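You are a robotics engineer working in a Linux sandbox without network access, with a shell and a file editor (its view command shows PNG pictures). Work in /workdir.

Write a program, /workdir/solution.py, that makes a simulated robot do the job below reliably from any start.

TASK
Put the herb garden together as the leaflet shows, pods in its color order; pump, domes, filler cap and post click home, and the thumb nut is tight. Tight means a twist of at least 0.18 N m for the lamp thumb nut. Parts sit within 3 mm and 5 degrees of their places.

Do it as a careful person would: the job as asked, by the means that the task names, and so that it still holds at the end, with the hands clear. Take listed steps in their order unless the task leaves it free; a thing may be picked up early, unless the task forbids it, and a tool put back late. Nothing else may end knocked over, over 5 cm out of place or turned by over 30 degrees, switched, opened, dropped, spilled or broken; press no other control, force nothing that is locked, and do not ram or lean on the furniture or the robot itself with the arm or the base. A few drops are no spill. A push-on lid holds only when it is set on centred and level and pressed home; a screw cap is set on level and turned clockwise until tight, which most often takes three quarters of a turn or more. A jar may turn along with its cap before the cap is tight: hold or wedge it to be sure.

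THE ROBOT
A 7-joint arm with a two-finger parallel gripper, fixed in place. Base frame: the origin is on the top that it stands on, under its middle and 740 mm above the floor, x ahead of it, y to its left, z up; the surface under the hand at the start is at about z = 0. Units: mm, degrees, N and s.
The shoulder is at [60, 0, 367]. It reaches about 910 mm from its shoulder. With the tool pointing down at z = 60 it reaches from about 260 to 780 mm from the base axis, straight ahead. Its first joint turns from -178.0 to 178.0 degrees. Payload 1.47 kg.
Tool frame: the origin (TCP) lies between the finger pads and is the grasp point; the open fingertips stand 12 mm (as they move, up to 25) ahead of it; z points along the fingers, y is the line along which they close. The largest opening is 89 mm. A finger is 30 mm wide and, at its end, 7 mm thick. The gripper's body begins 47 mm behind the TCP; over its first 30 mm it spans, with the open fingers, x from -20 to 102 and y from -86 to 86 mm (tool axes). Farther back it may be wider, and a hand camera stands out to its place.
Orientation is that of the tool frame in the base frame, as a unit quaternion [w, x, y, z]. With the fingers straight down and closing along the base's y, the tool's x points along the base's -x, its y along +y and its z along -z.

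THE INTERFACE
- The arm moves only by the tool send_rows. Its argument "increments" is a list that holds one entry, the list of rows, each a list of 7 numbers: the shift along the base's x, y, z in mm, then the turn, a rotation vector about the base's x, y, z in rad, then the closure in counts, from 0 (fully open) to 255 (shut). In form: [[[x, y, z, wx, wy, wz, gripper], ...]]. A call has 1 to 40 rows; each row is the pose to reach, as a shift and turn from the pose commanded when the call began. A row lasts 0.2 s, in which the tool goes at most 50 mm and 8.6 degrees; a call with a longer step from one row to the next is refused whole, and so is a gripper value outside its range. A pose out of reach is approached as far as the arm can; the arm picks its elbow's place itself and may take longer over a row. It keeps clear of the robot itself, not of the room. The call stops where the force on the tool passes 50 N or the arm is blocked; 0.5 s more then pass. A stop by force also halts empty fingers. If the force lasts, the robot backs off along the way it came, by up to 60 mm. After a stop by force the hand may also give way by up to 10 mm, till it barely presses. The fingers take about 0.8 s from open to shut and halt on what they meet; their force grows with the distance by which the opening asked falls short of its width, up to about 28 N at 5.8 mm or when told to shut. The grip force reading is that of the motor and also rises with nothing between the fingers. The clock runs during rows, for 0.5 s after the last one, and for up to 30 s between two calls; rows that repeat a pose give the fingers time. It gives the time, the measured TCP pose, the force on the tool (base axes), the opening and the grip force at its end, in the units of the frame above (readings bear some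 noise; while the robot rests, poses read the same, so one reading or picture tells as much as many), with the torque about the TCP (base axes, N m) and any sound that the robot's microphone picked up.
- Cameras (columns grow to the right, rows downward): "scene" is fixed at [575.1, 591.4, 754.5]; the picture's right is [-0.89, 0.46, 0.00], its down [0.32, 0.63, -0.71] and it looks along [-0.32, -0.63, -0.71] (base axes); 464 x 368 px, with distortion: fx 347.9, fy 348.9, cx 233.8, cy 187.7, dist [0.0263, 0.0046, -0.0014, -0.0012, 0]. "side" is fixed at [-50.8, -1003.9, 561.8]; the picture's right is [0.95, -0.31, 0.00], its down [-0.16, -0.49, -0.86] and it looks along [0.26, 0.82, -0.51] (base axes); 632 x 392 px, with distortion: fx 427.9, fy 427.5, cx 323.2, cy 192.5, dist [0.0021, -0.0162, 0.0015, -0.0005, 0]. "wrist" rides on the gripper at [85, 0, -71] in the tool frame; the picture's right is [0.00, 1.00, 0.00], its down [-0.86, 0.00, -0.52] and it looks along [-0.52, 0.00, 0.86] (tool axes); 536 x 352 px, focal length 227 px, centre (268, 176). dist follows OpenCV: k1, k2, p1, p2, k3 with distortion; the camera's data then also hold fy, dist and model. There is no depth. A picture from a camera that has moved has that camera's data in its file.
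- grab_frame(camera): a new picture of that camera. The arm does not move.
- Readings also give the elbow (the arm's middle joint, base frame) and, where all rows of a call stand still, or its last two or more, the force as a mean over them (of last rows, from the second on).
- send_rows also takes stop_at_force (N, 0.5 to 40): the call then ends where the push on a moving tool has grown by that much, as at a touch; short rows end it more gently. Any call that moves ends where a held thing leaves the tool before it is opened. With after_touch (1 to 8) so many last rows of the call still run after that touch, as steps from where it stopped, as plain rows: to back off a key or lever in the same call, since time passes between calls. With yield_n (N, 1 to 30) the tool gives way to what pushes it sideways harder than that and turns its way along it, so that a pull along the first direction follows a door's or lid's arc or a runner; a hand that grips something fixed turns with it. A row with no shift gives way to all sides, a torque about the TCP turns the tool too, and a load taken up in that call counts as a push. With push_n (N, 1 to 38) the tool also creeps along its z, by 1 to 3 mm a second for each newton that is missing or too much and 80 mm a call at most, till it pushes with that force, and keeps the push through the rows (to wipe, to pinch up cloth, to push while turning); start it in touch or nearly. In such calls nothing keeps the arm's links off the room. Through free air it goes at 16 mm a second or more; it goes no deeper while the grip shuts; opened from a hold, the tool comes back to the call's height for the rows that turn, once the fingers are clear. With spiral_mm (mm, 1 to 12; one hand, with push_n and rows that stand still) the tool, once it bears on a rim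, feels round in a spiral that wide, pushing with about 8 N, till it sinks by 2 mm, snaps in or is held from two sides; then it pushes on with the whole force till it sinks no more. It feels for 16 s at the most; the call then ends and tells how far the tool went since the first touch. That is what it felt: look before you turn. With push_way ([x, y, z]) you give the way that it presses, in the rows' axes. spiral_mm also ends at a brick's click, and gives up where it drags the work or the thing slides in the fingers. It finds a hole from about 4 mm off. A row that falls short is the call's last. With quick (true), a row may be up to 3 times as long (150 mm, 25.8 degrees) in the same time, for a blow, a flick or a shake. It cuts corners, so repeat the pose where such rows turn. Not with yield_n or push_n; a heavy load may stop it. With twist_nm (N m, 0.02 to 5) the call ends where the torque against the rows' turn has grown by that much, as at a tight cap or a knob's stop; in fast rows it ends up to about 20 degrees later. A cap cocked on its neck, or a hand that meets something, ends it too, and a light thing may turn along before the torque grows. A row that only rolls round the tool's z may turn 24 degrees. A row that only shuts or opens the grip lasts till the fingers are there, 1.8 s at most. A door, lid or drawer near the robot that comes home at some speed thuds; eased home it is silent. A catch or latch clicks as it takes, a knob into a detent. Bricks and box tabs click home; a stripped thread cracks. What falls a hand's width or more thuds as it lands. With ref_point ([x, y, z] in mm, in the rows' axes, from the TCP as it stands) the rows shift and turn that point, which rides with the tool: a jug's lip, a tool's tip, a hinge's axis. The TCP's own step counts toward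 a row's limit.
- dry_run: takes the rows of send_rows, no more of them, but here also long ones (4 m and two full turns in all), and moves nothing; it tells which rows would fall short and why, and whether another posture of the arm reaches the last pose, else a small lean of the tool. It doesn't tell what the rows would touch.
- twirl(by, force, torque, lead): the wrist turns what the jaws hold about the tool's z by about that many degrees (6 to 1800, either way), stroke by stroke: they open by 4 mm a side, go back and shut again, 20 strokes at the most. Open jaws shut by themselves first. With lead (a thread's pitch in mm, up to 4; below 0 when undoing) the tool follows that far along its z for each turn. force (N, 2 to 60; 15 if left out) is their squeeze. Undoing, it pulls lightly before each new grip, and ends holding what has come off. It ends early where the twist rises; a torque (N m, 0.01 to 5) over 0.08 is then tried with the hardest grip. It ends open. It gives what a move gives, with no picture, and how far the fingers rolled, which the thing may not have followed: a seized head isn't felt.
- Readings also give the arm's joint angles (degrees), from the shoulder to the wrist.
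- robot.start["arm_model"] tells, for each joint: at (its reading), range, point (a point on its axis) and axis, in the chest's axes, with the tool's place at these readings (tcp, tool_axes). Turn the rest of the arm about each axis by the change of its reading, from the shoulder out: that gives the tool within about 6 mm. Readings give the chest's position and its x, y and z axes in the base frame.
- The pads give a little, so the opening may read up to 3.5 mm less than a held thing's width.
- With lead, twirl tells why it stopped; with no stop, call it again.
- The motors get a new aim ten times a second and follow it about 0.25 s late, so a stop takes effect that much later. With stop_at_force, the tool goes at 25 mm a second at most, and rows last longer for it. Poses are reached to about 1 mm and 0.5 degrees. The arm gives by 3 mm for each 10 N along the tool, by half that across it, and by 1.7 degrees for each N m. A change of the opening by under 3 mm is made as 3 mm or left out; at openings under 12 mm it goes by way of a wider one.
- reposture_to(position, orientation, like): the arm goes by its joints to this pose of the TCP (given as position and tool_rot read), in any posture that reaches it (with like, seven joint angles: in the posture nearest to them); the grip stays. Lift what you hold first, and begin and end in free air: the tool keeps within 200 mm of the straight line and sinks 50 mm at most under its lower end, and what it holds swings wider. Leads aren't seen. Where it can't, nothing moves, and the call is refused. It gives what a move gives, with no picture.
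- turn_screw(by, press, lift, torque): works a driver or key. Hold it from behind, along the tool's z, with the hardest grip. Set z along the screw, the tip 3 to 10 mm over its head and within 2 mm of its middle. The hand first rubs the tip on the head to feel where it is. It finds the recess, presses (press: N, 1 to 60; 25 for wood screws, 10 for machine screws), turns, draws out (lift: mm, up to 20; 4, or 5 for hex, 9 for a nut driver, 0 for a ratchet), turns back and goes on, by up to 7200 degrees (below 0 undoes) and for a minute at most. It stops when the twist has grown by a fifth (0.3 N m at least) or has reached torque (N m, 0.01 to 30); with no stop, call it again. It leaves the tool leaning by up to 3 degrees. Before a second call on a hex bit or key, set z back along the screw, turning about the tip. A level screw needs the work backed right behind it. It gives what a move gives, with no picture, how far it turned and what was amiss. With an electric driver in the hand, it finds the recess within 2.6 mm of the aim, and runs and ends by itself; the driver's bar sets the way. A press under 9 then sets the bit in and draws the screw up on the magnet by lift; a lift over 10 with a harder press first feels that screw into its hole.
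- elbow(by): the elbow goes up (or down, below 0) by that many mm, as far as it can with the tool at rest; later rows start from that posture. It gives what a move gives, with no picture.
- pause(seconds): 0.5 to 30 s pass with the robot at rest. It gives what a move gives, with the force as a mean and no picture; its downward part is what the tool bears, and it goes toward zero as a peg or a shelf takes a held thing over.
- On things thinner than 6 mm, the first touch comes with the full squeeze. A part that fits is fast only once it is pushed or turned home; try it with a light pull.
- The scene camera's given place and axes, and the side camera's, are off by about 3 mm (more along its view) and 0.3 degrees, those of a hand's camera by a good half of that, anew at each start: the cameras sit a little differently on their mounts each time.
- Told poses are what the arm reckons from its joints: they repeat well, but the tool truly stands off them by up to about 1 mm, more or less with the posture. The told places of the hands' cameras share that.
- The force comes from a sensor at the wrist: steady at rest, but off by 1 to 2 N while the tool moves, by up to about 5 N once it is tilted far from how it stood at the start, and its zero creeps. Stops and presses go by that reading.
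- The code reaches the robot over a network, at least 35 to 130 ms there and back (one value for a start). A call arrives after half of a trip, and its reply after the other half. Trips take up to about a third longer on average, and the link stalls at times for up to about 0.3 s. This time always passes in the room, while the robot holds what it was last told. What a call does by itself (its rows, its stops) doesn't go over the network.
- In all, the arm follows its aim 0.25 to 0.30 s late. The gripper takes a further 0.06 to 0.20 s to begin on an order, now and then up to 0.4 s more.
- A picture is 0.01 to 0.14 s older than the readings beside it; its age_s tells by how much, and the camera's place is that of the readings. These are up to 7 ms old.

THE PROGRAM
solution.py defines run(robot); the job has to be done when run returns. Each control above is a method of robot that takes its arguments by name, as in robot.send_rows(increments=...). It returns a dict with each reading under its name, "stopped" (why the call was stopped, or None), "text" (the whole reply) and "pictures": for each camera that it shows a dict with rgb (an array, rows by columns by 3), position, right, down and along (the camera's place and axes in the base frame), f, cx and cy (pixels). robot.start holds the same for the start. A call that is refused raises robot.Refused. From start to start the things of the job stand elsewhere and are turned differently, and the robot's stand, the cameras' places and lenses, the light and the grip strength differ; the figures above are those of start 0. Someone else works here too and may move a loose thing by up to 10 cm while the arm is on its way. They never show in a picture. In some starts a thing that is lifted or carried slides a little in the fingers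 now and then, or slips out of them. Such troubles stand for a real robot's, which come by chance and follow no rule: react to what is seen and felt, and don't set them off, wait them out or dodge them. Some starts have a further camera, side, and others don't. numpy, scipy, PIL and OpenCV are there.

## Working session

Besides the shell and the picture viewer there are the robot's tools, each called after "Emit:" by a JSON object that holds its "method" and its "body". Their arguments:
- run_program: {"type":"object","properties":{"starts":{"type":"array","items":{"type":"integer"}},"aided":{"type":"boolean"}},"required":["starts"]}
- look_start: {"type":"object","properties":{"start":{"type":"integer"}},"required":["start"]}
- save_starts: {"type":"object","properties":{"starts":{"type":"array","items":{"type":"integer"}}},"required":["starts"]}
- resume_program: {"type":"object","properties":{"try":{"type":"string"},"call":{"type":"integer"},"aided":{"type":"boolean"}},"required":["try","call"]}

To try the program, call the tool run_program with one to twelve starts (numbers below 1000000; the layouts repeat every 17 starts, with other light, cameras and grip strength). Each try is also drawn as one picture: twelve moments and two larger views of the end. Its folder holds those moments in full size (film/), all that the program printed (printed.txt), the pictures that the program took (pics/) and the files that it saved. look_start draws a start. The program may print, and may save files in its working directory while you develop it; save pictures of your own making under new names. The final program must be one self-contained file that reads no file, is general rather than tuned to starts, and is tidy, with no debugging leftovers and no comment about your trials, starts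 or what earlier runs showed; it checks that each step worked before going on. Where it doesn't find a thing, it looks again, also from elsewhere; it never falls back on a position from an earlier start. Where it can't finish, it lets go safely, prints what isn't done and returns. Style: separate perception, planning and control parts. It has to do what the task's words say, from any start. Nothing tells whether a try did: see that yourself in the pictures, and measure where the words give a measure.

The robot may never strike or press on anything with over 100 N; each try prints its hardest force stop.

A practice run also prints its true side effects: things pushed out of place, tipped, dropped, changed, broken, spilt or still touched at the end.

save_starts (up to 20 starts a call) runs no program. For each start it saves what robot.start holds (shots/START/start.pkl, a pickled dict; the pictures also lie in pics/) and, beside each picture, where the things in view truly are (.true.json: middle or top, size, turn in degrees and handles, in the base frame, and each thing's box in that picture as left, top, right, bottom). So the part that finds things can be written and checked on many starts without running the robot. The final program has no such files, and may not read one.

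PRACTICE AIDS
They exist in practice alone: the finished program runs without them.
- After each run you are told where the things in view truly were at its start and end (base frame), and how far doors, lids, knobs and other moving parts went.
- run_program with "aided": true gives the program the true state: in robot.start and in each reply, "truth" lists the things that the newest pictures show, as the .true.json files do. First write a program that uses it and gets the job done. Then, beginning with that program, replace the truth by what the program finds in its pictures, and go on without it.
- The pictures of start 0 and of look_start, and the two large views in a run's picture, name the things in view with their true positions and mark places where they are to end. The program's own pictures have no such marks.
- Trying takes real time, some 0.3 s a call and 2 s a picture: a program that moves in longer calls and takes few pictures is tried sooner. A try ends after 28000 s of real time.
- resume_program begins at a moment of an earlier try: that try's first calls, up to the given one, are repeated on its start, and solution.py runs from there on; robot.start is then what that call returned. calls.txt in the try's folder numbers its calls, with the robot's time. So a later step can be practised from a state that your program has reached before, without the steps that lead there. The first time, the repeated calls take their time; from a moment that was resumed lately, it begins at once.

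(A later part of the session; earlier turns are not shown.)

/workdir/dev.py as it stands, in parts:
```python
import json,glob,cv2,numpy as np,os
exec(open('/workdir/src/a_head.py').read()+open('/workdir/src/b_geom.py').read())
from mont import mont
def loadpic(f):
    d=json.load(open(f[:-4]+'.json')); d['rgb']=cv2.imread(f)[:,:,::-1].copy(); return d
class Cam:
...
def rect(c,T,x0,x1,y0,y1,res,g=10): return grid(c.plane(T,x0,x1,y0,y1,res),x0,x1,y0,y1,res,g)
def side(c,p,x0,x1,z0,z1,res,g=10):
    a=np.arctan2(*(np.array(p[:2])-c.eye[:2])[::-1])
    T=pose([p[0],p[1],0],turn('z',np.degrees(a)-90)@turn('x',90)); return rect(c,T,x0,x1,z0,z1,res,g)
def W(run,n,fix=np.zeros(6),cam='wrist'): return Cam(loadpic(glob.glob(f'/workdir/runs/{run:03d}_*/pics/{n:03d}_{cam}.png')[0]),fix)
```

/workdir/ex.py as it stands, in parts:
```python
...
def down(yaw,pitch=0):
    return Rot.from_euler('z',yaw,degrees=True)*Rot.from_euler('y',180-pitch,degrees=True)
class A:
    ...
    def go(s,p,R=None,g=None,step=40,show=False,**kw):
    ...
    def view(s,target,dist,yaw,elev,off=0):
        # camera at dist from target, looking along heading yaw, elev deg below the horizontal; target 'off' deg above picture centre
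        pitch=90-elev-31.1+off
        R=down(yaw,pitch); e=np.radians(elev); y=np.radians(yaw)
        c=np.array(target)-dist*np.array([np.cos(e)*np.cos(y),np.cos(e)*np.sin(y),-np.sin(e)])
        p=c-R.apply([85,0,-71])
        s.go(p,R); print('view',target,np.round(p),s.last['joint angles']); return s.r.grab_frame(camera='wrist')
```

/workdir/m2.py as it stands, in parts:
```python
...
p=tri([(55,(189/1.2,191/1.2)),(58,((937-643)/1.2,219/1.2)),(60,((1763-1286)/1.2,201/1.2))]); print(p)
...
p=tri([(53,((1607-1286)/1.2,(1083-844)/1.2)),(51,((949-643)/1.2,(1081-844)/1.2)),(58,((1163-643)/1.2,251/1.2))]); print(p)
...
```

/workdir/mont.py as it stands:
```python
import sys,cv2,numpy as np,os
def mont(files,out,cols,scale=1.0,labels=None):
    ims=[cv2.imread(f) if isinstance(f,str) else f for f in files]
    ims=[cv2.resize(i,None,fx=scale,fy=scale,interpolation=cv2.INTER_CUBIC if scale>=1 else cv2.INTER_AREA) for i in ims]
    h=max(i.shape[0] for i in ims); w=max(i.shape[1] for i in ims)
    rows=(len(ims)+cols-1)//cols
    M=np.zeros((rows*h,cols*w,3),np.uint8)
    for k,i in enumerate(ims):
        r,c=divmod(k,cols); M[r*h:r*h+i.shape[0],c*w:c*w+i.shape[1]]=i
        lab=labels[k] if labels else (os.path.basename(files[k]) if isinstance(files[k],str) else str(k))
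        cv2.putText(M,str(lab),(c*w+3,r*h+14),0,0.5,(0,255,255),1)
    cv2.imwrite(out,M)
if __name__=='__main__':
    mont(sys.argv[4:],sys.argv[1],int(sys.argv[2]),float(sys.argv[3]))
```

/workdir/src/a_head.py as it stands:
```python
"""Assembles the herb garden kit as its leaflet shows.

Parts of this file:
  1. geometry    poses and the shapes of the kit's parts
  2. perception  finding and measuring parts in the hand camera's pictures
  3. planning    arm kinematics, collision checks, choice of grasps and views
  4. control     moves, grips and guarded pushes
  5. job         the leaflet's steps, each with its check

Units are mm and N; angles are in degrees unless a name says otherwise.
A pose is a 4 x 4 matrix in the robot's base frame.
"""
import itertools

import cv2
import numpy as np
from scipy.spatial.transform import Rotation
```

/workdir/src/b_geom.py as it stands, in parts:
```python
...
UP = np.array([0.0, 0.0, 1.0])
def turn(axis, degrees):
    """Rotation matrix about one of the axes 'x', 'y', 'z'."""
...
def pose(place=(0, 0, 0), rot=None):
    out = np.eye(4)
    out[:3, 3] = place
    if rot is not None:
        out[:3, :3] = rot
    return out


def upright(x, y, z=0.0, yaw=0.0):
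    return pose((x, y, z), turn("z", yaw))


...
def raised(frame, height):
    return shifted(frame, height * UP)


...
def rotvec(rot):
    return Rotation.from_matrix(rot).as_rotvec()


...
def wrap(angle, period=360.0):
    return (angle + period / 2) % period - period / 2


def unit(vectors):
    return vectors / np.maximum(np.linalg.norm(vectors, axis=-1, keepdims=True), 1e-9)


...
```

View /workdir/v/a.png

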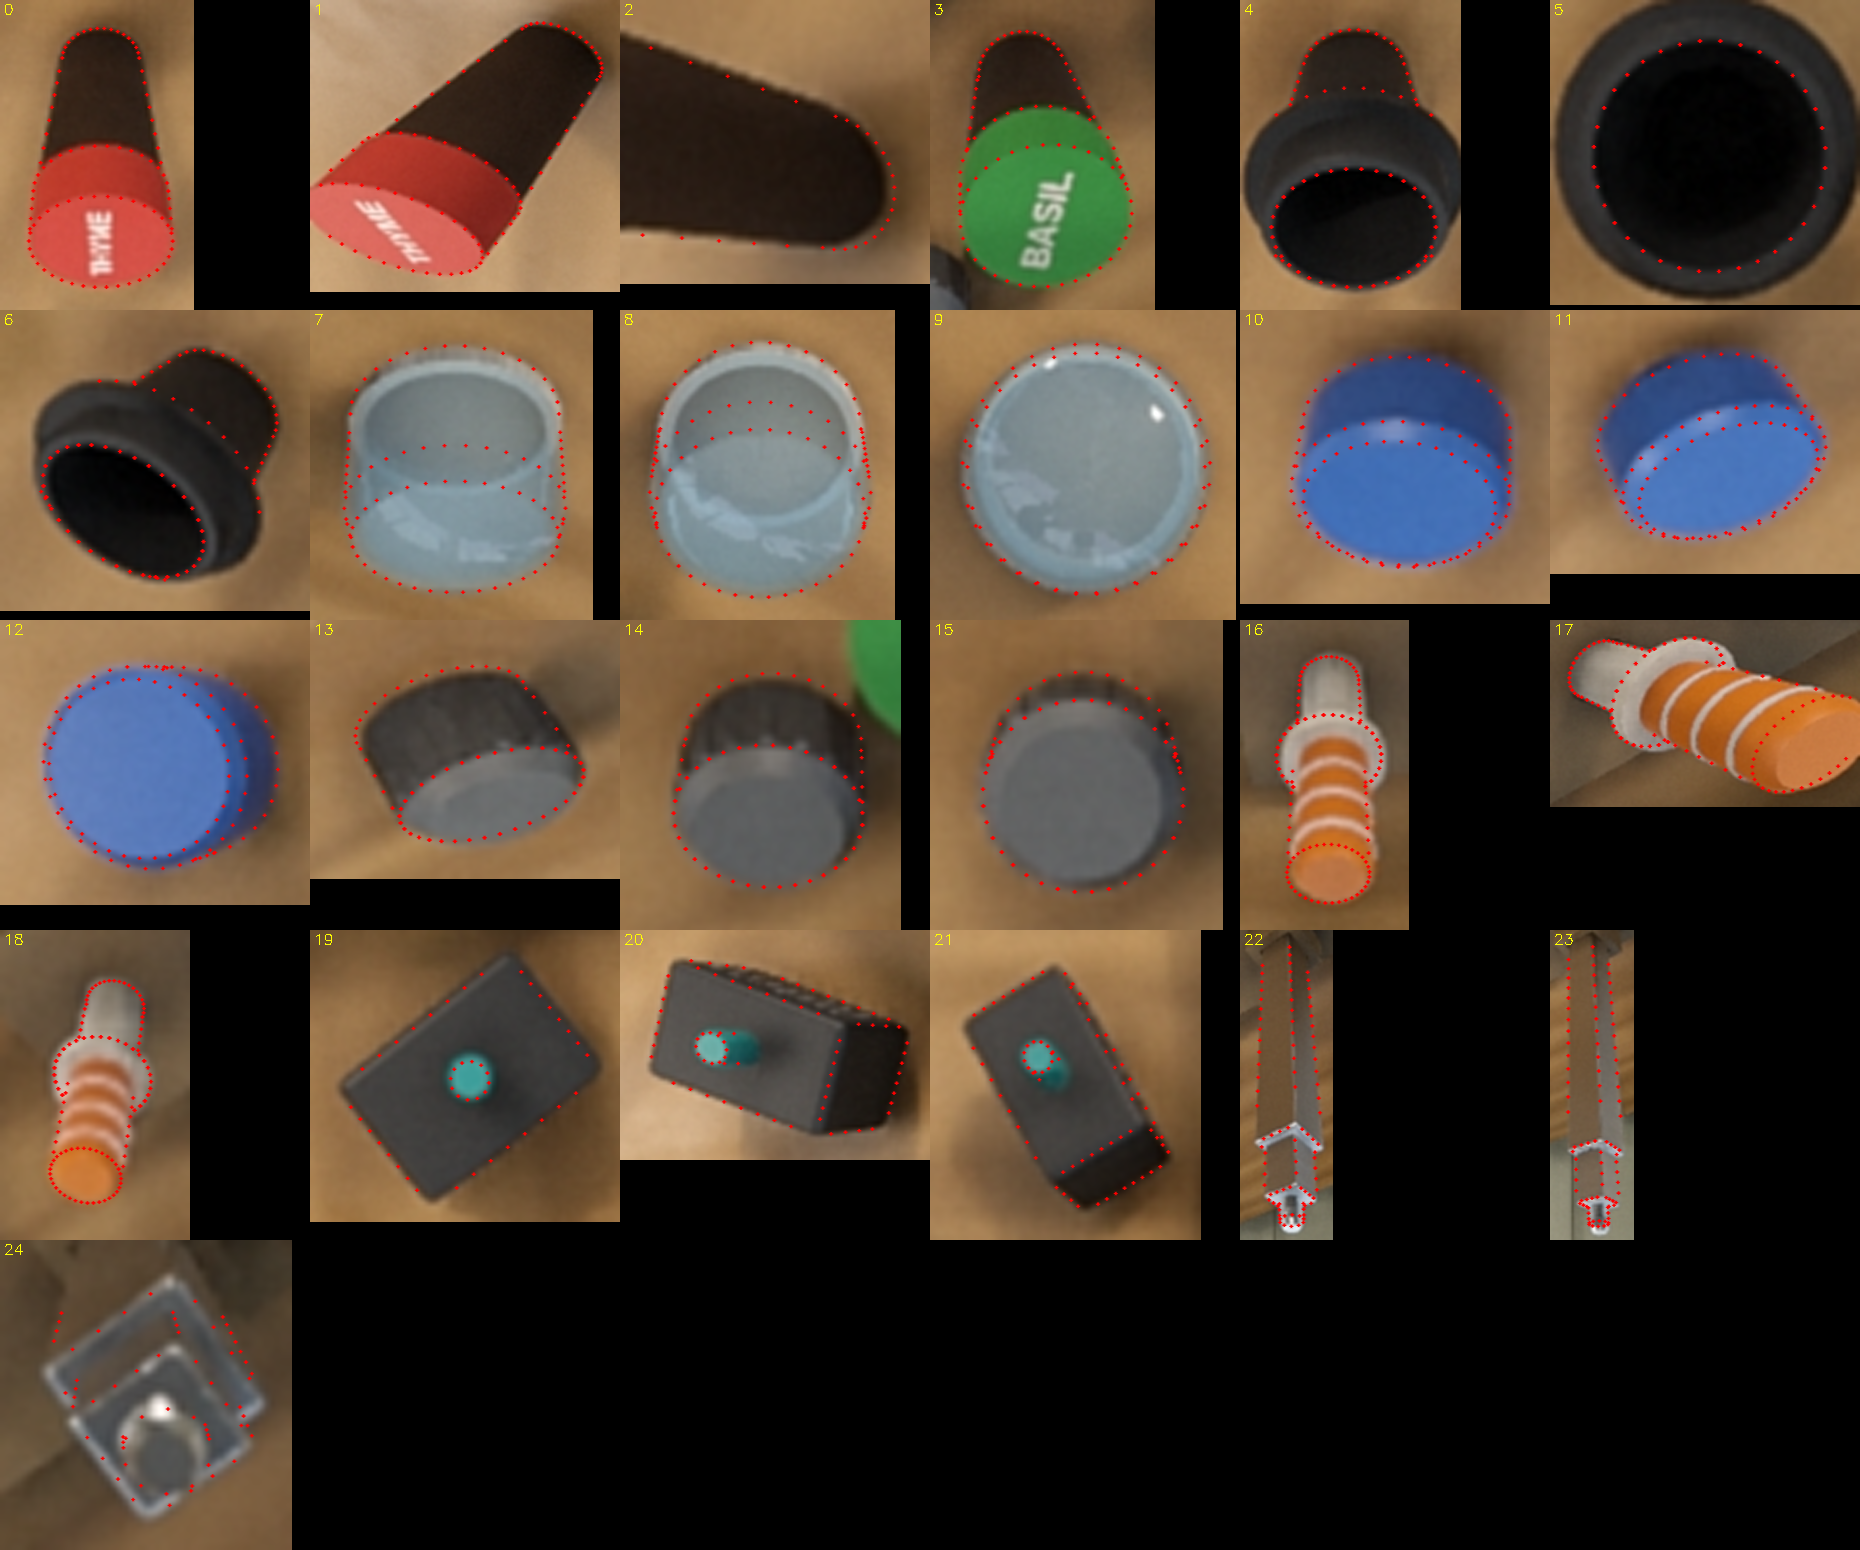

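```bash
cd /workdir
cat > solution.py <<'E'
exec(open('/workdir/ex.py').read())
def run(robot):
    a=A(robot)
    def rp(p,R):
        q=R.as_quat(); az=np.degrees(np.arctan2(p[1],p[0]-60)); y=R.as_matrix()[:,1]; yaw=np.degrees(np.arctan2(-y[0],y[1]))
        j7=(180+az-yaw+180)%360-180
        r=robot.reposture_to(position=list(map(float,p)),orientation=[q[3],q[0],q[1],q[2]],like=[az,0,0,90,0,90,float(np.clip(j7,-170,170))]); a.p=np.array(p,float); a.R=R
    a.go([277,-264,400],down(0))
    rp([480,200,350],down(120))
    a.view([435,313,19],150,120,18,0)
    a.go(a.p+[0,0,300],down(120))
    rp([300,-560,400],down(180))
    a.go([250,-620,200],down(180,40))
    a.view([137,-605,30],140,165,15,0)
    a.go(a.p+[0,0,150]); a.go([330,-620,200],down(150,40))
    a.view([252,-583,12],130,150,20,0)
    a.go(a.p+[0,0,150]); a.go([60,-600,200],down(60,40))
    a.view([129,-492,30],150,85,14,0)
    a.go(a.p+[0,0,150]); a.go([400,-600,200],down(80,40))
    a.view([428,-529,10],120,80,24,0)
    a.go(a.p+[0,0,150]); a.go([350,-550,400],down(90,0))
    a.go([330,-450,330],down(60,0)); robot.grab_frame(camera='wrist')
    a.go([330,-400,330],down(60,0)); a.go([330,-400,330],down(20,0)); robot.grab_frame(camera='wrist')
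    rp([380,-300,400],down(180,-25)); robot.grab_frame(camera='wrist')
    rp([300,-100,400],down(180,-15)); robot.grab_frame(camera='wrist')
    rp([300,100,400],down(180,-15)); robot.grab_frame(camera='wrist')
E
```

```text
(no output)
```

Emit:
{"method": "run_program", "body": {"starts": [0]}}

```text
start 0: the program crashed; ended at 39 s after 31 calls; force stops 0; side effects: none; picture: runs/005_start0/film.png
truly, at the start (base frame, mm): herb garden tank middle [250.0, -92.0, 44.0], turned -84.0 degrees; planting deck middle [315.0, 165.0, 18.0], turned 0.0 degrees; grow basket middle [-5.0, -373.0, 29.0], turned -31.0 degrees; basil seed pod middle [396.0, -467.0, 32.0], turned 131.0 degrees; grow basket middle [165.0, -299.0, 29.0], turned -177.0 degrees; chive seed pod middle [558.0, -347.0, 32.0], turned -111.0 degrees; grow basket middle [129.0, -492.0, 29.0], turned -76.0 degrees; dill seed pod middle [62.0, -473.0, 32.0], turned 69.0 degrees; grow basket middle [222.0, -417.0, 29.0], turned 53.0 degrees; thyme seed pod middle [137.0, -605.0, 32.0], turned 112.0 degrees; water gauge middle [397.0, -383.0, 57.0], turned -94.0 degrees; grow lamp middle [438.0, -95.0, 12.0], turned -95.0 degrees; water pump middle [101.0, -229.0, 20.0], turned -152.0 degrees; grow dome middle [203.0, 290.0, 19.0], turned -69.0 degrees; grow dome middle [314.0, 334.0, 19.0], turned -168.0 degrees; grow dome middle [435.0, 313.0, 19.0], turned 102.0 degrees
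truly, at the end (base frame, mm): herb garden tank middle [250.0, -92.0, 44.0], turned -84.0 degrees; planting deck middle [315.0, 165.0, 18.0], turned 0.0 degrees; grow basket middle [-5.0, -373.0, 29.0], turned -31.0 degrees; basil seed pod middle [396.0, -467.0, 32.0], turned 131.0 degrees; grow basket middle [165.0, -299.0, 29.0], turned -177.0 degrees; chive seed pod middle [558.0, -347.0, 32.0], turned -111.0 degrees; grow basket middle [129.0, -492.0, 29.0], turned -76.0 degrees; dill seed pod middle [62.0, -473.0, 32.0], turned 69.0 degrees; grow basket middle [222.0, -417.0, 29.0], turned 53.0 degrees; thyme seed pod middle [137.0, -605.0, 32.0], turned 112.0 degrees; water gauge middle [397.0, -383.0, 57.0], turned -94.0 degrees; grow lamp middle [438.0, -95.0, 12.0], turned -95.0 degrees; water pump middle [101.0, -229.0, 20.0], turned -152.0 degrees; grow dome middle [203.0, 290.0, 19.0], turned -69.0 degrees; grow dome middle [314.0, 334.0, 19.0], turned -168.0 degrees; grow dome middle [394.0, 263.0, 19.0], turned 102.0 degrees
]
torque: [-0.03, 0.09, 0.05]
gripper_width: 88.8
finger_force: 0.1
joint angles: [-61.0, 71.7, -24.6, 23.2, -12.0, 112.7, -57.5]
elbow: [183.2, -266.9, 413.9]
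out of reach, approached as far as the arm can: row 1 (row 1: the arm is stretched; short by 27.0 mm and 7.0 degrees)
joints allow a turn about the tool's z of: [240.0, -120.0]
chest position: [-0.0, 0.0, 366.9]
chest axes: [[1.0, 0.0, 0.0], [0.0, 1.0, 0.0], [0.0, 0.0, 1.0]]
view [428, -529, 10] [ 428. -528.   49.] [-61.0, 71.7, -24.6, 23.2, -12.0, 112.7, -57.5]
go [ 175.1 -598.6  409. ] time: 26.4
position: [175.4, -596.9, 270.9]
tool_rot: [-0.059, 0.919, -0.157, -0.358]
force: [0.8, 0.3, 0.8]
torque: [-0.07, 0.02, 0.07]
gripper_width: 88.8
finger_force: 0.1
joint angles: [-61.0, 70.5, -24.7, 23.3, -12.0, 113.4, -58.1]
elbow: [182.9, -266.1, 419.9]
out of reach, approached as far as the arm can: row 1 (row 1: the arm is stretched; short by 26.0 mm and 0.0 degrees)
joints allow a turn about the tool's z of: [240.0, -120.0]
chest position: [-0.0, 0.0, 366.9]
chest axes: [[1.0, 0.0, 0.0], [0.0, 1.0, 0.0], [0.0, 0.0, 1.0]]
go [ 350. -550.  400.] time: 27.2
position: [181.2, -592.8, 276.0]
tool_rot: [-0.055, 0.918, -0.182, -0.348]
force: [0.9, 0.1, 0.7]
torque: [-0.04, 0.03, 0.05]
gripper_width: 88.8
finger_force: 0.1
joint angles: [-58.8, 68.5, -30.5, 26.9, -5.8, 112.3, -56.0]
elbow: [186.9, -261.1, 431.8]
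out of reach, approached as far as the arm can: row 1 (row 1: the arm is stretched; short by 10.0 mm and 3.0 degrees)
joints allow a turn about the tool's z of: [240.0, -120.0]
chest position: [-0.0, 0.0, 366.9]
chest axes: [[1.0, 0.0, 0.0], [0.0, 1.0, 0.0], [0.0, 0.0, 1.0]]
Traceback (most recent call last):
  File "solution.py", line 25, in run
    rp([300,-100,400],down(180,-15)); robot.grab_frame(camera='wrist')
    ~~^^^^^^^^^^^^^^^^^^^^^^^^^^^^^^
  File "solution.py", line 7, in rp
    r=robot.reposture_to(position=list(map(float,p)),orientation=[q[3],q[0],q[1],q[2]],like=[az,0,0,90,0,90,float(np.clip(j7,-170,170))]); a.p=np.array(p,float); a.R=R
Refused: it found no way there; nothing moved
```

```bash
cd /workdir; ls runs/005_start0/pics/*wrist.png | tr '\n' ' '; python3 - <<'E'
exec(open('/workdir/dev.py').read())
F=np.array([0.55,1.28,-1.69,-0.01,-0.17,0.10])
c=[Cam(loadpic(f),F) for f in sorted(glob.glob('runs/005_start0/pics/*wrist.png'))[1:]]
ims=[side(c[0],(434.5,313.5),-35,35,-15,75,0.19),side(c[1],(137.6,-605),-35,35,-15,75,0.19),side(c[2],(252.4,-582.9),-35,35,-15,75,0.19),side(c[3],(129,-492),-35,35,-15,75,0.19),side(c[4],(428,-529.5),-35,35,-15,75,0.19)]
mont(ims,'v/a.png',5)
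mont([k.rgb[:,:,::-1].copy() for k in c[5:]]+[rect(c[7],upright(401.5,-317.8,38,-94.4),-60,120,-60,60,0.34)],'v/b.png',3,1.1)
E
```

```text
runs/005_start0/pics/000_wrist.png runs/005_start0/pics/005_wrist.png runs/005_start0/pics/011_wrist.png runs/005_start0/pics/016_wrist.png runs/005_start0/pics/020_wrist.png runs/005_start0/pics/025_wrist.png runs/005_start0/pics/030_wrist.png runs/005_start0/pics/033_wrist.png runs/005_start0/pics/036_wrist.png 
```

View /workdir/v/a.png

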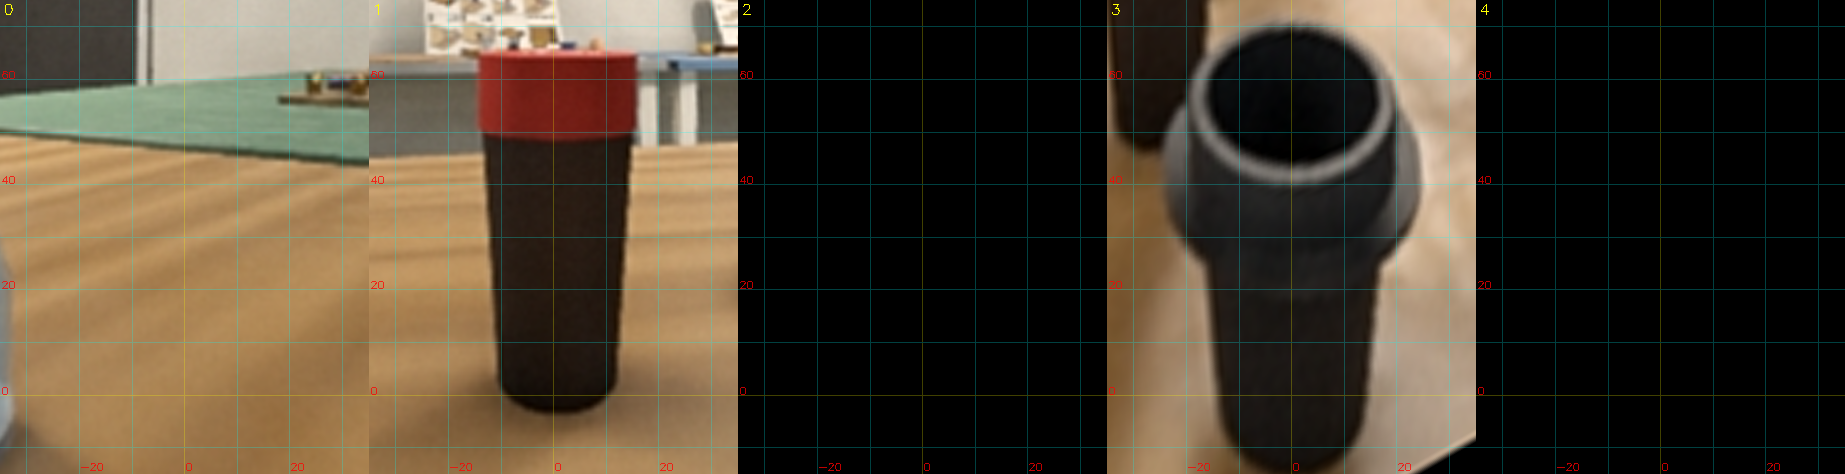

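View /workdir/v/b.png

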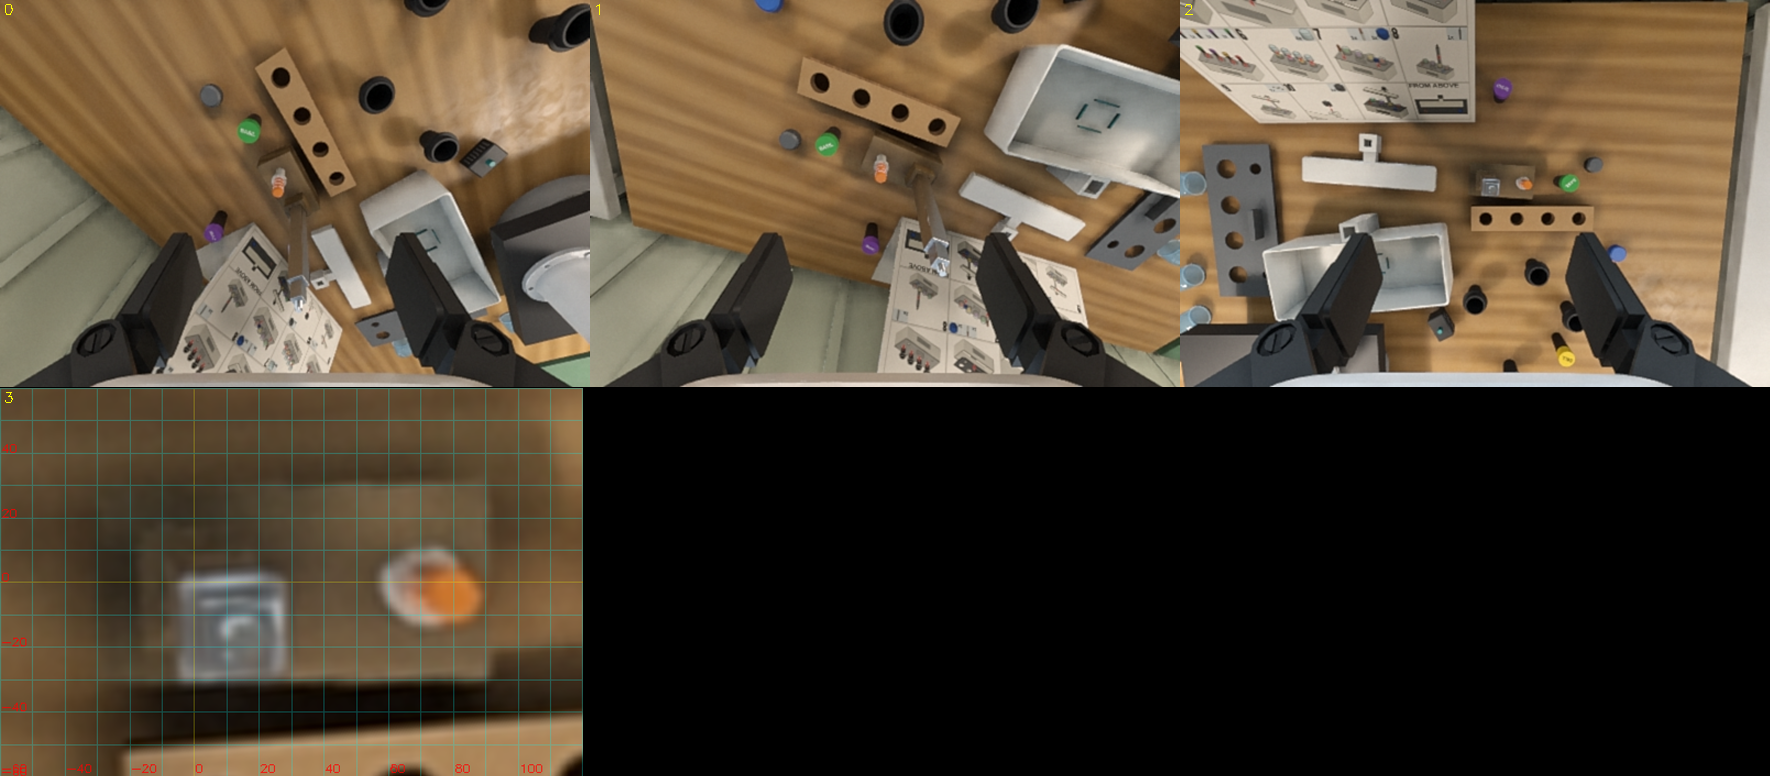

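```bash
cd /workdir; python3 - <<'E'
exec(open('/workdir/dev.py').read())
F=np.array([0.55,1.28,-1.69,-0.01,-0.17,0.10])
def S(s,c='scene'): return Cam(loadpic(f'shots/{s}/pics/000_{c}.png'))
T=upright(0,0,100)
ims=[rect(S(0),T,-260,260,-230,230,1.1,20),rect(S(11),T,-260,260,-230,230,1.1,20),rect(S(5),T,-260,260,-230,230,1.1,20),rect(W(3,3,F),T,-260,260,-230,230,1.1,20)]
ims+=[rect(W(3,47,F),upright(401.5,-317.8,38,-94.4),-60,130,-90,90,0.42),rect(W(3,47,F),upright(401.5,-317.8,58,-94.4),-60,130,-90,90,0.42),rect(W(3,47,F),upright(320,-380,30,-90),-130,150,-90,90,0.6),rect(W(5,33,F),upright(320,-380,30,-90),-130,150,-90,90,0.6)]
mont(ims,'v/a.png',4)
def tri(obs):
    A=0;b=0
    for c,uv in obs:
        d=unit(c.T[:3,:3]@np.r_[(np.array(uv)-c.c)/c.f,1]); M=np.eye(3)-np.outer(d,d); A=A+M;b=b+M@c.eye
    return np.linalg.solve(A,b).round(1)
def fl(n,x,y,ox,oy): return (W(2,n,F),(536-(x-ox)/1.8,352-(y-oy)/1.8))
print('BL',tri([fl(3,324,392,0,0),fl(6,1210,518,965,0),fl(8,338,1143,0,634),fl(10,1094,1143,965,634),fl(12,62,1714,0,1268),fl(15,1261,1712,965,1268)]))
print('BR',tri([fl(3,673,391,0,0),fl(6,1736,516,965,0),fl(8,885,1141,0,634),fl(10,1643,1141,965,634),fl(12,714,1712,0,1268),fl(15,1907,1712,965,1268)]))
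print('TL',tri([fl(6,1143,110,965,0),fl(10,986,706,965,634),(S(0),(197/3,692/3))]))
print('TR',tri([fl(6,1815,106,965,0),(S(0),(113/3,332/3)),(S(0,'side'),(200+1362/4,20+315/4))]))
print('stand foot',tri([(S(0),(260/3,925/3))]*1+[(S(0),(260/3,925/3))]) if 0 else '')
for c,uv in ((S(0),(260/3,925/3)),(S(0,'side'),(200+1303/4,20+715/4)),(S(0,'side'),(200+1440/4,20+780/4)),(S(0),(100/3,325/3)),(S(0),(688/3,187/3)),(S(0),(1390/3,812/3))):
    d=c.T[:3,:3]@np.r_[(np.array(uv)-c.c)/c.f,1]; print((c.eye-d*c.eye[2]/d[2]).round())
E
```

```text
BL [511.7 120.5   6.6]
BR [ 513.3 -301.2    4.2]
TL [663.9 121.1 265.6]
TR [ 666.3 -302.2  266.6]
stand foot 
[707. 115.   0.]
[ 707. -295.    0.]
[ 734. -380.    0.]
[ 735. -833.    0.]
[-134. -836.    0.]
[-140.  440.    0.]
```

View /workdir/v/a.png

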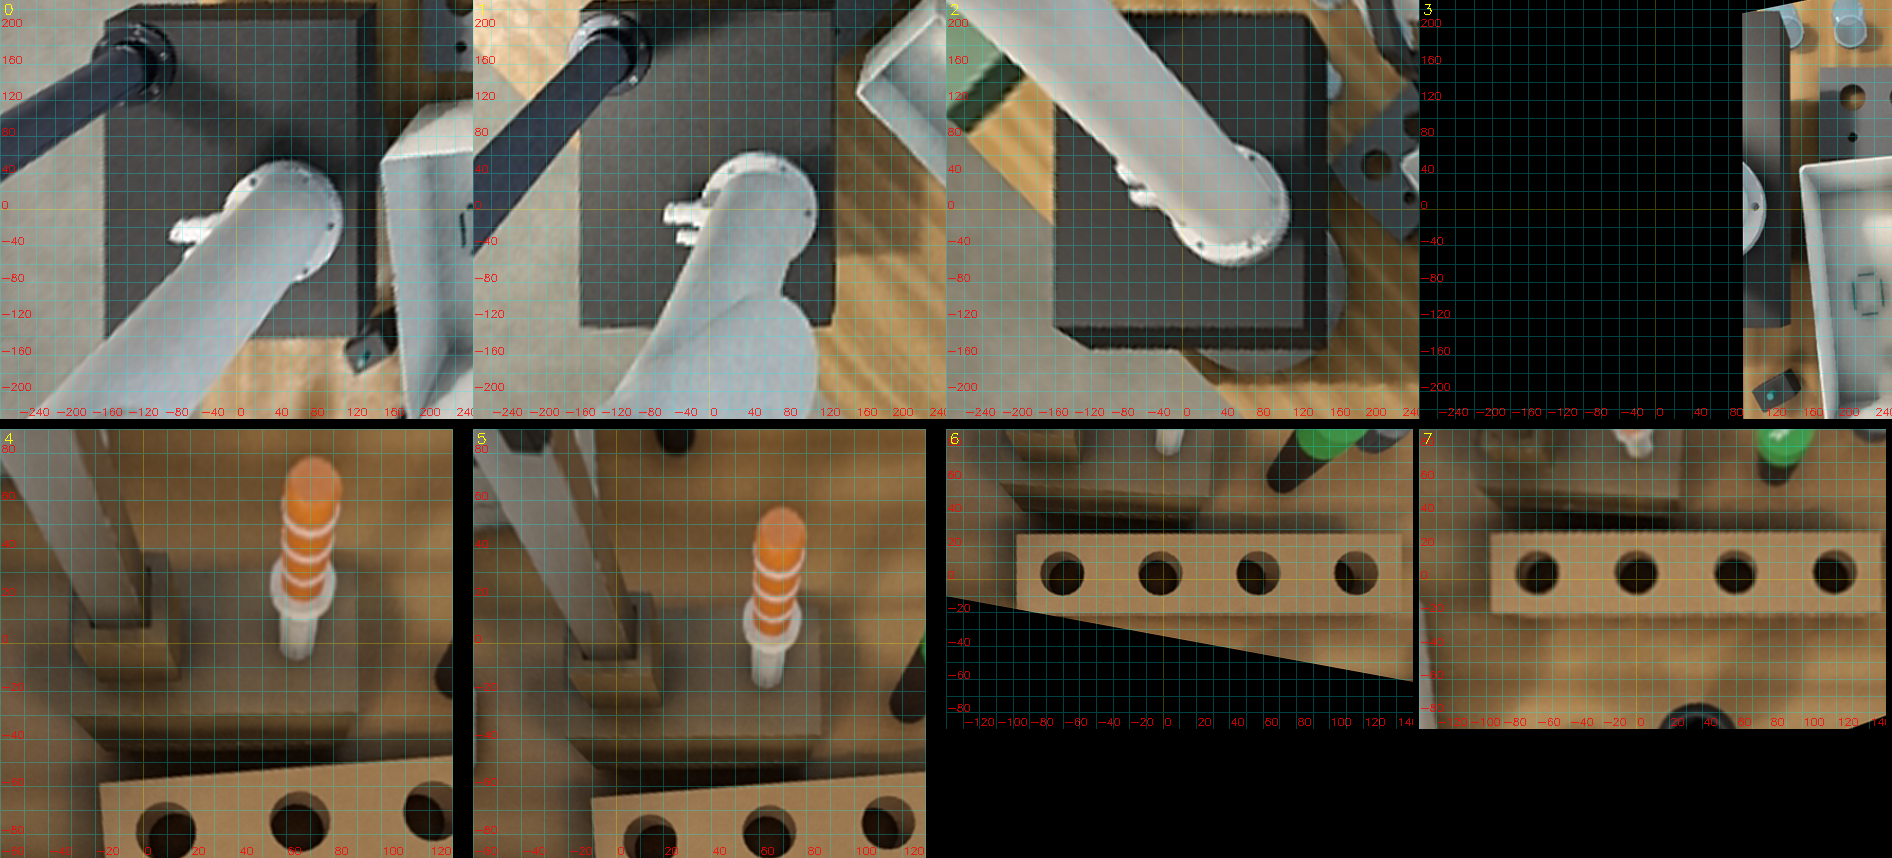

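```bash
cd /workdir
cat > src/d_kin.py <<'E'

# =============================================================================
# 3. Planning
# =============================================================================

SHOULDER = np.array([60.0, 0.0, 367.0])
UPPER_ARM, ELBOW_OFFSET = 293.0, 52.5
FOREARM, FOREARM_OFFSET = 342.5, 77.5
WRIST_OFFSET, WRIST_TO_TCP = 76.0, 247.0
JOINT_LOW = np.array([-175.0, -116, -175, -3, -175, -95, -175])
JOINT_HIGH = np.array([175.0, 118, 175, 181, 175, 178, 175])


def dot(a, b):
    return (a * b).sum(axis=-1)


def forward(joints):
    """Frames of the upper arm, forearm, wrist and tool for seven joint angles."""
    q = joints
    upper = pose(SHOULDER, turn("z", q[0]) @ turn("y", q[1]) @ turn("z", q[2]))
    fore = upper @ pose((ELBOW_OFFSET, 0, UPPER_ARM), turn("y", q[3] - 180) @ turn("x", 180))
    wrist = fore @ pose((FOREARM_OFFSET, 0, FOREARM), turn("z", q[4]) @ turn("y", -q[5]))
    return upper, fore, wrist, wrist @ pose((WRIST_OFFSET, 0, WRIST_TO_TCP), turn("z", q[6]))


def postures(tool, rolls=np.arange(-168.0, 169.0, 4.0)):
    """Elbow-up joint angles that reach a tool pose, one row for each roll of the last joint that has some."""
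    tool_x, tool_y, tool_z = tool[:3, :3].T
    roll = np.radians(rolls)[:, None]
    offset = np.cos(roll) * tool_x - np.sin(roll) * tool_y
    hinge = np.cross(offset, tool_z)
    span = tool[:3, 3] - WRIST_TO_TCP * tool_z - WRIST_OFFSET * offset - SHOULDER
    length = np.linalg.norm(span, axis=1)
    line = span / length[:, None]
    by_sine = UPPER_ARM * FOREARM_OFFSET + ELBOW_OFFSET * FOREARM
    by_cosine = UPPER_ARM * FOREARM - ELBOW_OFFSET * FOREARM_OFFSET
    squares = UPPER_ARM ** 2 + ELBOW_OFFSET ** 2 + FOREARM ** 2 + FOREARM_OFFSET ** 2
    cosine = (squares - length ** 2) / (2 * np.hypot(by_sine, by_cosine))
    bend = np.arccos(np.clip(cosine, -1, 1)) - np.arctan2(by_sine, by_cosine)
    s, c = np.sin(bend), np.cos(bend)
    a = (UPPER_ARM + FOREARM_OFFSET * s - FOREARM * c) / length
    b = (ELBOW_OFFSET + FOREARM_OFFSET * c + FOREARM * s) / length
    top = unit(UP - line[:, 2:] * line)
    side = np.cross(line, top)
    share = np.hypot(dot(top, hinge), dot(side, hinge))
    needed = (s * b - c * a) * dot(line, hinge) / ((c * b + s * a) * np.maximum(share, 1e-9))
    middle, spread = np.arctan2(dot(side, hinge), dot(top, hinge)), np.arccos(np.clip(needed, -1, 1))
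    one, other = wrap(middle + spread, 2 * np.pi), wrap(middle - spread, 2 * np.pi)
    swivel = np.where(np.abs(one) < np.abs(other), one, other)
    out = np.cos(swivel)[:, None] * top + np.sin(swivel)[:, None] * side
    upper, across = a[:, None] * line + b[:, None] * out, b[:, None] * line - a[:, None] * out
    fore, fore_across = s[:, None] * across - c[:, None] * upper, c[:, None] * across + s[:, None] * upper
    sign = np.where(dot(upper[:, :2], across[:, :2]) >= 0, 1.0, -1.0)
    q1 = np.arctan2(sign * upper[:, 1], sign * upper[:, 0])
    q2 = sign * np.arccos(np.clip(upper[:, 2], -1, 1))
    pitch_axis = np.c_[-np.sin(q1), np.cos(q1), 0 * q1]
    q3 = np.arctan2(dot(across, pitch_axis), dot(across, np.cross(pitch_axis, upper)))
    q6 = np.arctan2(dot(offset, fore), fore @ tool_z)
    rolled = np.cos(q6)[:, None] * offset - np.sin(q6)[:, None] * tool_z
    q5 = np.arctan2(dot(rolled, np.cross(fore, fore_across)), dot(rolled, fore_across))
    joints = np.degrees(np.c_[q1, q2, q3, np.pi - bend, q5, q6, roll, swivel])
    return joints[(np.abs(cosine) < 1) & (np.abs(needed) < 1)]

E
cat > t1.py <<'E'
exec(open('/workdir/dev.py').read()+open('/workdir/src/d_kin.py').read())
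np.set_printoptions(precision=1,suppress=True,linewidth=150)
for q in ([-56.94, -22.28, 6.05, 145.83, 2.74, 56.39, 127.09],[60.2, 42.3, -108.4, 142.3, 61.7, 49.1, 132.0],[-45.1, 83.3, -47.6, 22.8, 40.6, 99.4, 158.1]):
    T=forward(q)[3]; print(T[:3,3],postures(T,np.array([q[6]])))
def tool(p,yaw,tilt=0): return pose(p,turn('z',yaw)@turn('y',180-tilt))
print(postures(tool([199,-97,130],96),np.arange(-168,169,12.)))
print(postures(tool([188,10,140],180),np.arange(-168,169,12.)))
E
python3 t1.py; ls -l --time-style=full-iso runs/003_start0/pics/003_wrist.png runs/003_start0/pics/071_wrist.png runs/003_start0/film.png runs/003_start0/solution.py
```

```text
[ 277.2 -264.2  285.6] [[-56.9 -22.3   6.1 145.8   2.7  56.4 127.1  -2.7]]
[ 374.2 -303.1  269.9] [[-119.8  -42.3   71.6  142.3   61.7   49.1  132.   -43.3]]
[ 423.8 -526.5  109. ] [[-45.1  83.2 -47.2  23.   40.2  99.3 158.1 -46.8]]
[[-116.2  -12.2   70.   161.5 -152.4  -25.3 -168.   -11.5]
 [-109.4   -8.1   66.7  160.3 -161.4  -24.  -156.    -7.5]
 [ -94.6   -4.6   55.5  159.6 -170.3  -23.3 -144.    -3.8]
 [ -42.8   -2.4    7.5  159.4 -179.2  -23.  -132.    -0.3]
 [  19.7   -4.1  -51.2  159.6  171.9  -23.2 -120.     3.2]
 [  37.8   -7.4  -65.6  160.2  163.   -23.8 -108.     6.8]
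 [  45.4  -11.4  -69.6  161.2  154.   -25.   -96.    10.7]
 [  50.1  -16.1  -71.   162.7  144.8  -27.   -84.    15.2]
 [  54.   -22.   -71.9  164.6  135.2  -30.3  -72.    20.9]
 [  57.8  -30.2  -73.4  166.8  125.   -36.   -60.    28.8]
 [  62.2  -43.8  -76.5  169.3  113.5  -47.2  -48.    42.4]
 [  68.   -81.3  -84.9  172.1   96.2  -82.1  -36.    80.5]
 [ -67.7  -61.8   67.5  184.1   69.6   60.4   12.   -54.8]
 [ -53.3  -47.5   43.8  186.6   48.5   42.9   24.   -30.8]
 [ -42.7  -44.2   22.3  188.4   26.3   36.5   36.   -15.4]
 [ -35.5  -43.8    1.8  189.2    2.2   34.6   48.    -1.3]
 [ -28.7  -44.   -18.5  188.6  -22.1   35.9   60.    12.8]
 [ -18.8  -46.4  -39.7  187.   -44.6   41.2   72.    27.7]
 [  -4.9  -57.5  -62.9  184.6  -65.6   55.5   84.    48.9]
 [-133.   -47.5   77.4  169.8 -111.1  -50.5  144.   -46.1]
 [-128.4  -32.1   73.8  167.2 -123.   -37.5  156.   -30.7]
 [-124.5  -23.3   72.1  165.  -133.4  -31.2  168.   -22.1]]
[[  17.1  -12.5   -9.8  167.3  175.   -25.1 -168.     2.1]
 [  35.4  -14.   -23.8  167.7  167.   -25.7 -156.     5.6]
 [  50.4  -16.6  -34.5  168.6  159.   -26.8 -144.     9.4]
 [  62.4  -20.3  -42.4  169.8  150.8  -28.6 -132.    13.6]
 [  72.4  -25.2  -48.6  171.4  142.3  -31.5 -120.    18.7]
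 [  81.2  -31.9  -54.1  173.3  133.6  -36.1 -108.    25.5]
 [  89.5  -41.5  -60.   175.6  124.1  -43.9  -96.    35.3]
 [  98.1  -57.7  -67.9  178.1  113.2  -58.5  -84.    52.2]
 [ -72.9  100.    95.2  180.9   95.4  -99.9  -72.    97.4]
 [-177.    97.9 -118.2  197.1   60.9   89.6  -12.   -67.1]
 [-173.1  100.8 -159.3  199.6   20.5   82.4    0.   -21.8]
 [-178.4   99.2  146.9  199.1  -32.9   83.    12.    35.1]
 [-171.4  100.3  108.6  196.3  -69.4   94.8   24.    78.4]
 [ -95.8  -82.    77.8  180.2 -102.2  -81.9   84.   -78. ]
 [ -86.9  -52.6   65.5  177.4 -116.2  -53.7   96.   -46.8]
 [ -78.5  -38.6   58.4  175.  -126.6  -41.5  108.   -32.4]
 [ -70.1  -29.9   52.7  172.8 -135.8  -34.7  120.   -23.5]
 [ -61.1  -23.8   47.1  170.9 -144.5  -30.6  132.   -17.3]
 [ -50.7  -19.2   40.6  169.4 -152.9  -28.1  144.   -12.5]
 [ -38.   -15.8   32.1  168.3 -161.   -26.4  156.    -8.4]
 [ -22.1  -13.5   20.5  167.6 -169.1  -25.5  168.    -4.7]]
-rw-r--r-- 1 agent agent 1484544 1970-01-01 00:00:00.000000000 +0000 runs/003_start0/film.png
-rw-r--r-- 1 agent agent  251883 1970-01-01 00:00:00.000000000 +0000 runs/003_start0/pics/003_wrist.png
-rw-r--r-- 1 agent agent  229383 1970-01-01 00:00:00.000000000 +0000 runs/003_start0/pics/071_wrist.png
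-rw-r--r-- 1 agent agent    1430 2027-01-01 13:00:14.294360860 +0000 runs/003_start0/solution.py
```

```bash
cd /workdir; cat > ex2.py <<'E'
exec(open('/workdir/src/a_head.py').read()+open('/workdir/src/b_geom.py').read()+open('/workdir/src/d_kin.py').read())
np.set_printoptions(precision=1,suppress=True,linewidth=150)
def tool(p,yaw,tilt=0): return pose(p,turn('z',yaw)@turn('y',180-tilt))
def told(r): q=r['tool_rot']; return pose(r['position'],Rotation.from_quat([q[1],q[2],q[3],q[0]]).as_matrix())
def best(T,flip=False):
    q=postures(T); ok=((q[:,:7]>JOINT_LOW+6)&(q[:,:7]<JOINT_HIGH-6)).all(1)&((q[:,5]<0)==flip); q=q[ok]
    return q[np.argmin(np.abs(q[:,7])+0.3*np.maximum(np.abs(q[:,6])-150,0)+0.5*np.maximum(np.abs(q[:,4])-160,0))][:7]
SKIP=('chest','elbow','joints allow','tool_rot')
class A:
    def __init__(s,robot): s.r=robot; s.T=told(robot.start); s.g=0; s.last=robot.start
    def show(s,tag,r): print(tag,' | '.join(l for l in r['text'].split('\n') if not l.startswith(SKIP)).replace('gripper_','').replace('finger_','f_').replace('joint angles','q'))
    def rp(s,T,flip=False,show=False):
        q=best(T,flip); x=Rotation.from_matrix(T[:3,:3]).as_quat()
        try: r=s.r.reposture_to(position=T[:3,3].tolist(),orientation=[x[3],x[0],x[1],x[2]],like=q.tolist())
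        except s.r.Refused as e: print('refused',e); return
        s.T=T; s.last=r
        if show: s.show('rp %s'%q,r)
    def go(s,T,g=None,step=40,show=None,n=None,hold=0,**kw):
        if g is not None: s.g=g
        d=T[:3,3]-s.T[:3,3]; w=rotvec(T[:3,:3]@s.T[:3,:3].T)
        n=n or min(40-hold,int(max(np.linalg.norm(d)/step,np.degrees(np.linalg.norm(w))/7,0))+1)
        rows=[[*(d*k/n),*(w*k/n),s.g] for k in range(1,n+1)]; rows+=[rows[-1]]*hold
        r=s.r.send_rows(increments=[rows],**kw); s.T=T; s.last=r
        e=np.linalg.norm(np.array(r['position'])-T[:3,3])
        if r['stopped'] or e>3 or show: s.show('%s %s'%(show or 'go',T[:3,3]),r)
        return r
    def pic(s,c='wrist'): return s.r.grab_frame(camera=c)
E
cat > solution.py <<'E'
exec(open('/workdir/ex2.py').read())
def run(robot):
    a=A(robot)
    a.go(raised(a.T,100),g=200)
    a.rp(tool([300,-97,330],96),show=1)
    a.go(tool([199,-97,330],96),show='in'); a.go(tool([199,-97,130],96),show='down'); a.pic('scene'); a.go(tool([199,-97,330],96),show='up')
    a.rp(tool([199,-97,330],96),True,show=1)
    a.go(tool([199,-97,130],96),show='down'); a.pic('scene'); a.go(tool([199,-97,330],96),show='up')
    a.rp(tool([245,16,300],180),True,show=1)
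    a.go(tool([245,16,130],180),show='down');a.go(tool([188,10,140],180),show='in'); a.pic('scene'); a.go(tool([188,10,240],180),show='up')
    a.go(tool([250,10,300],180),show='up')
    a.rp(tool([400,-300,380],90),show=1)
    a.rp(tool([230,-90,330],120),True,show=1)
    a.rp(tool([400,300,380],-90),show=1)
    a.rp(tool([400,300,380],120),show=1)
    a.rp(tool([245,16,330],170,25),show=1)
    a.go(tool([188,10,140],170,25),show='down');a.pic('scene')
    print(robot.dry_run(increments=[[[-60,0,0,0,0,0,0]]]))
E
```

```text
(no output)
```

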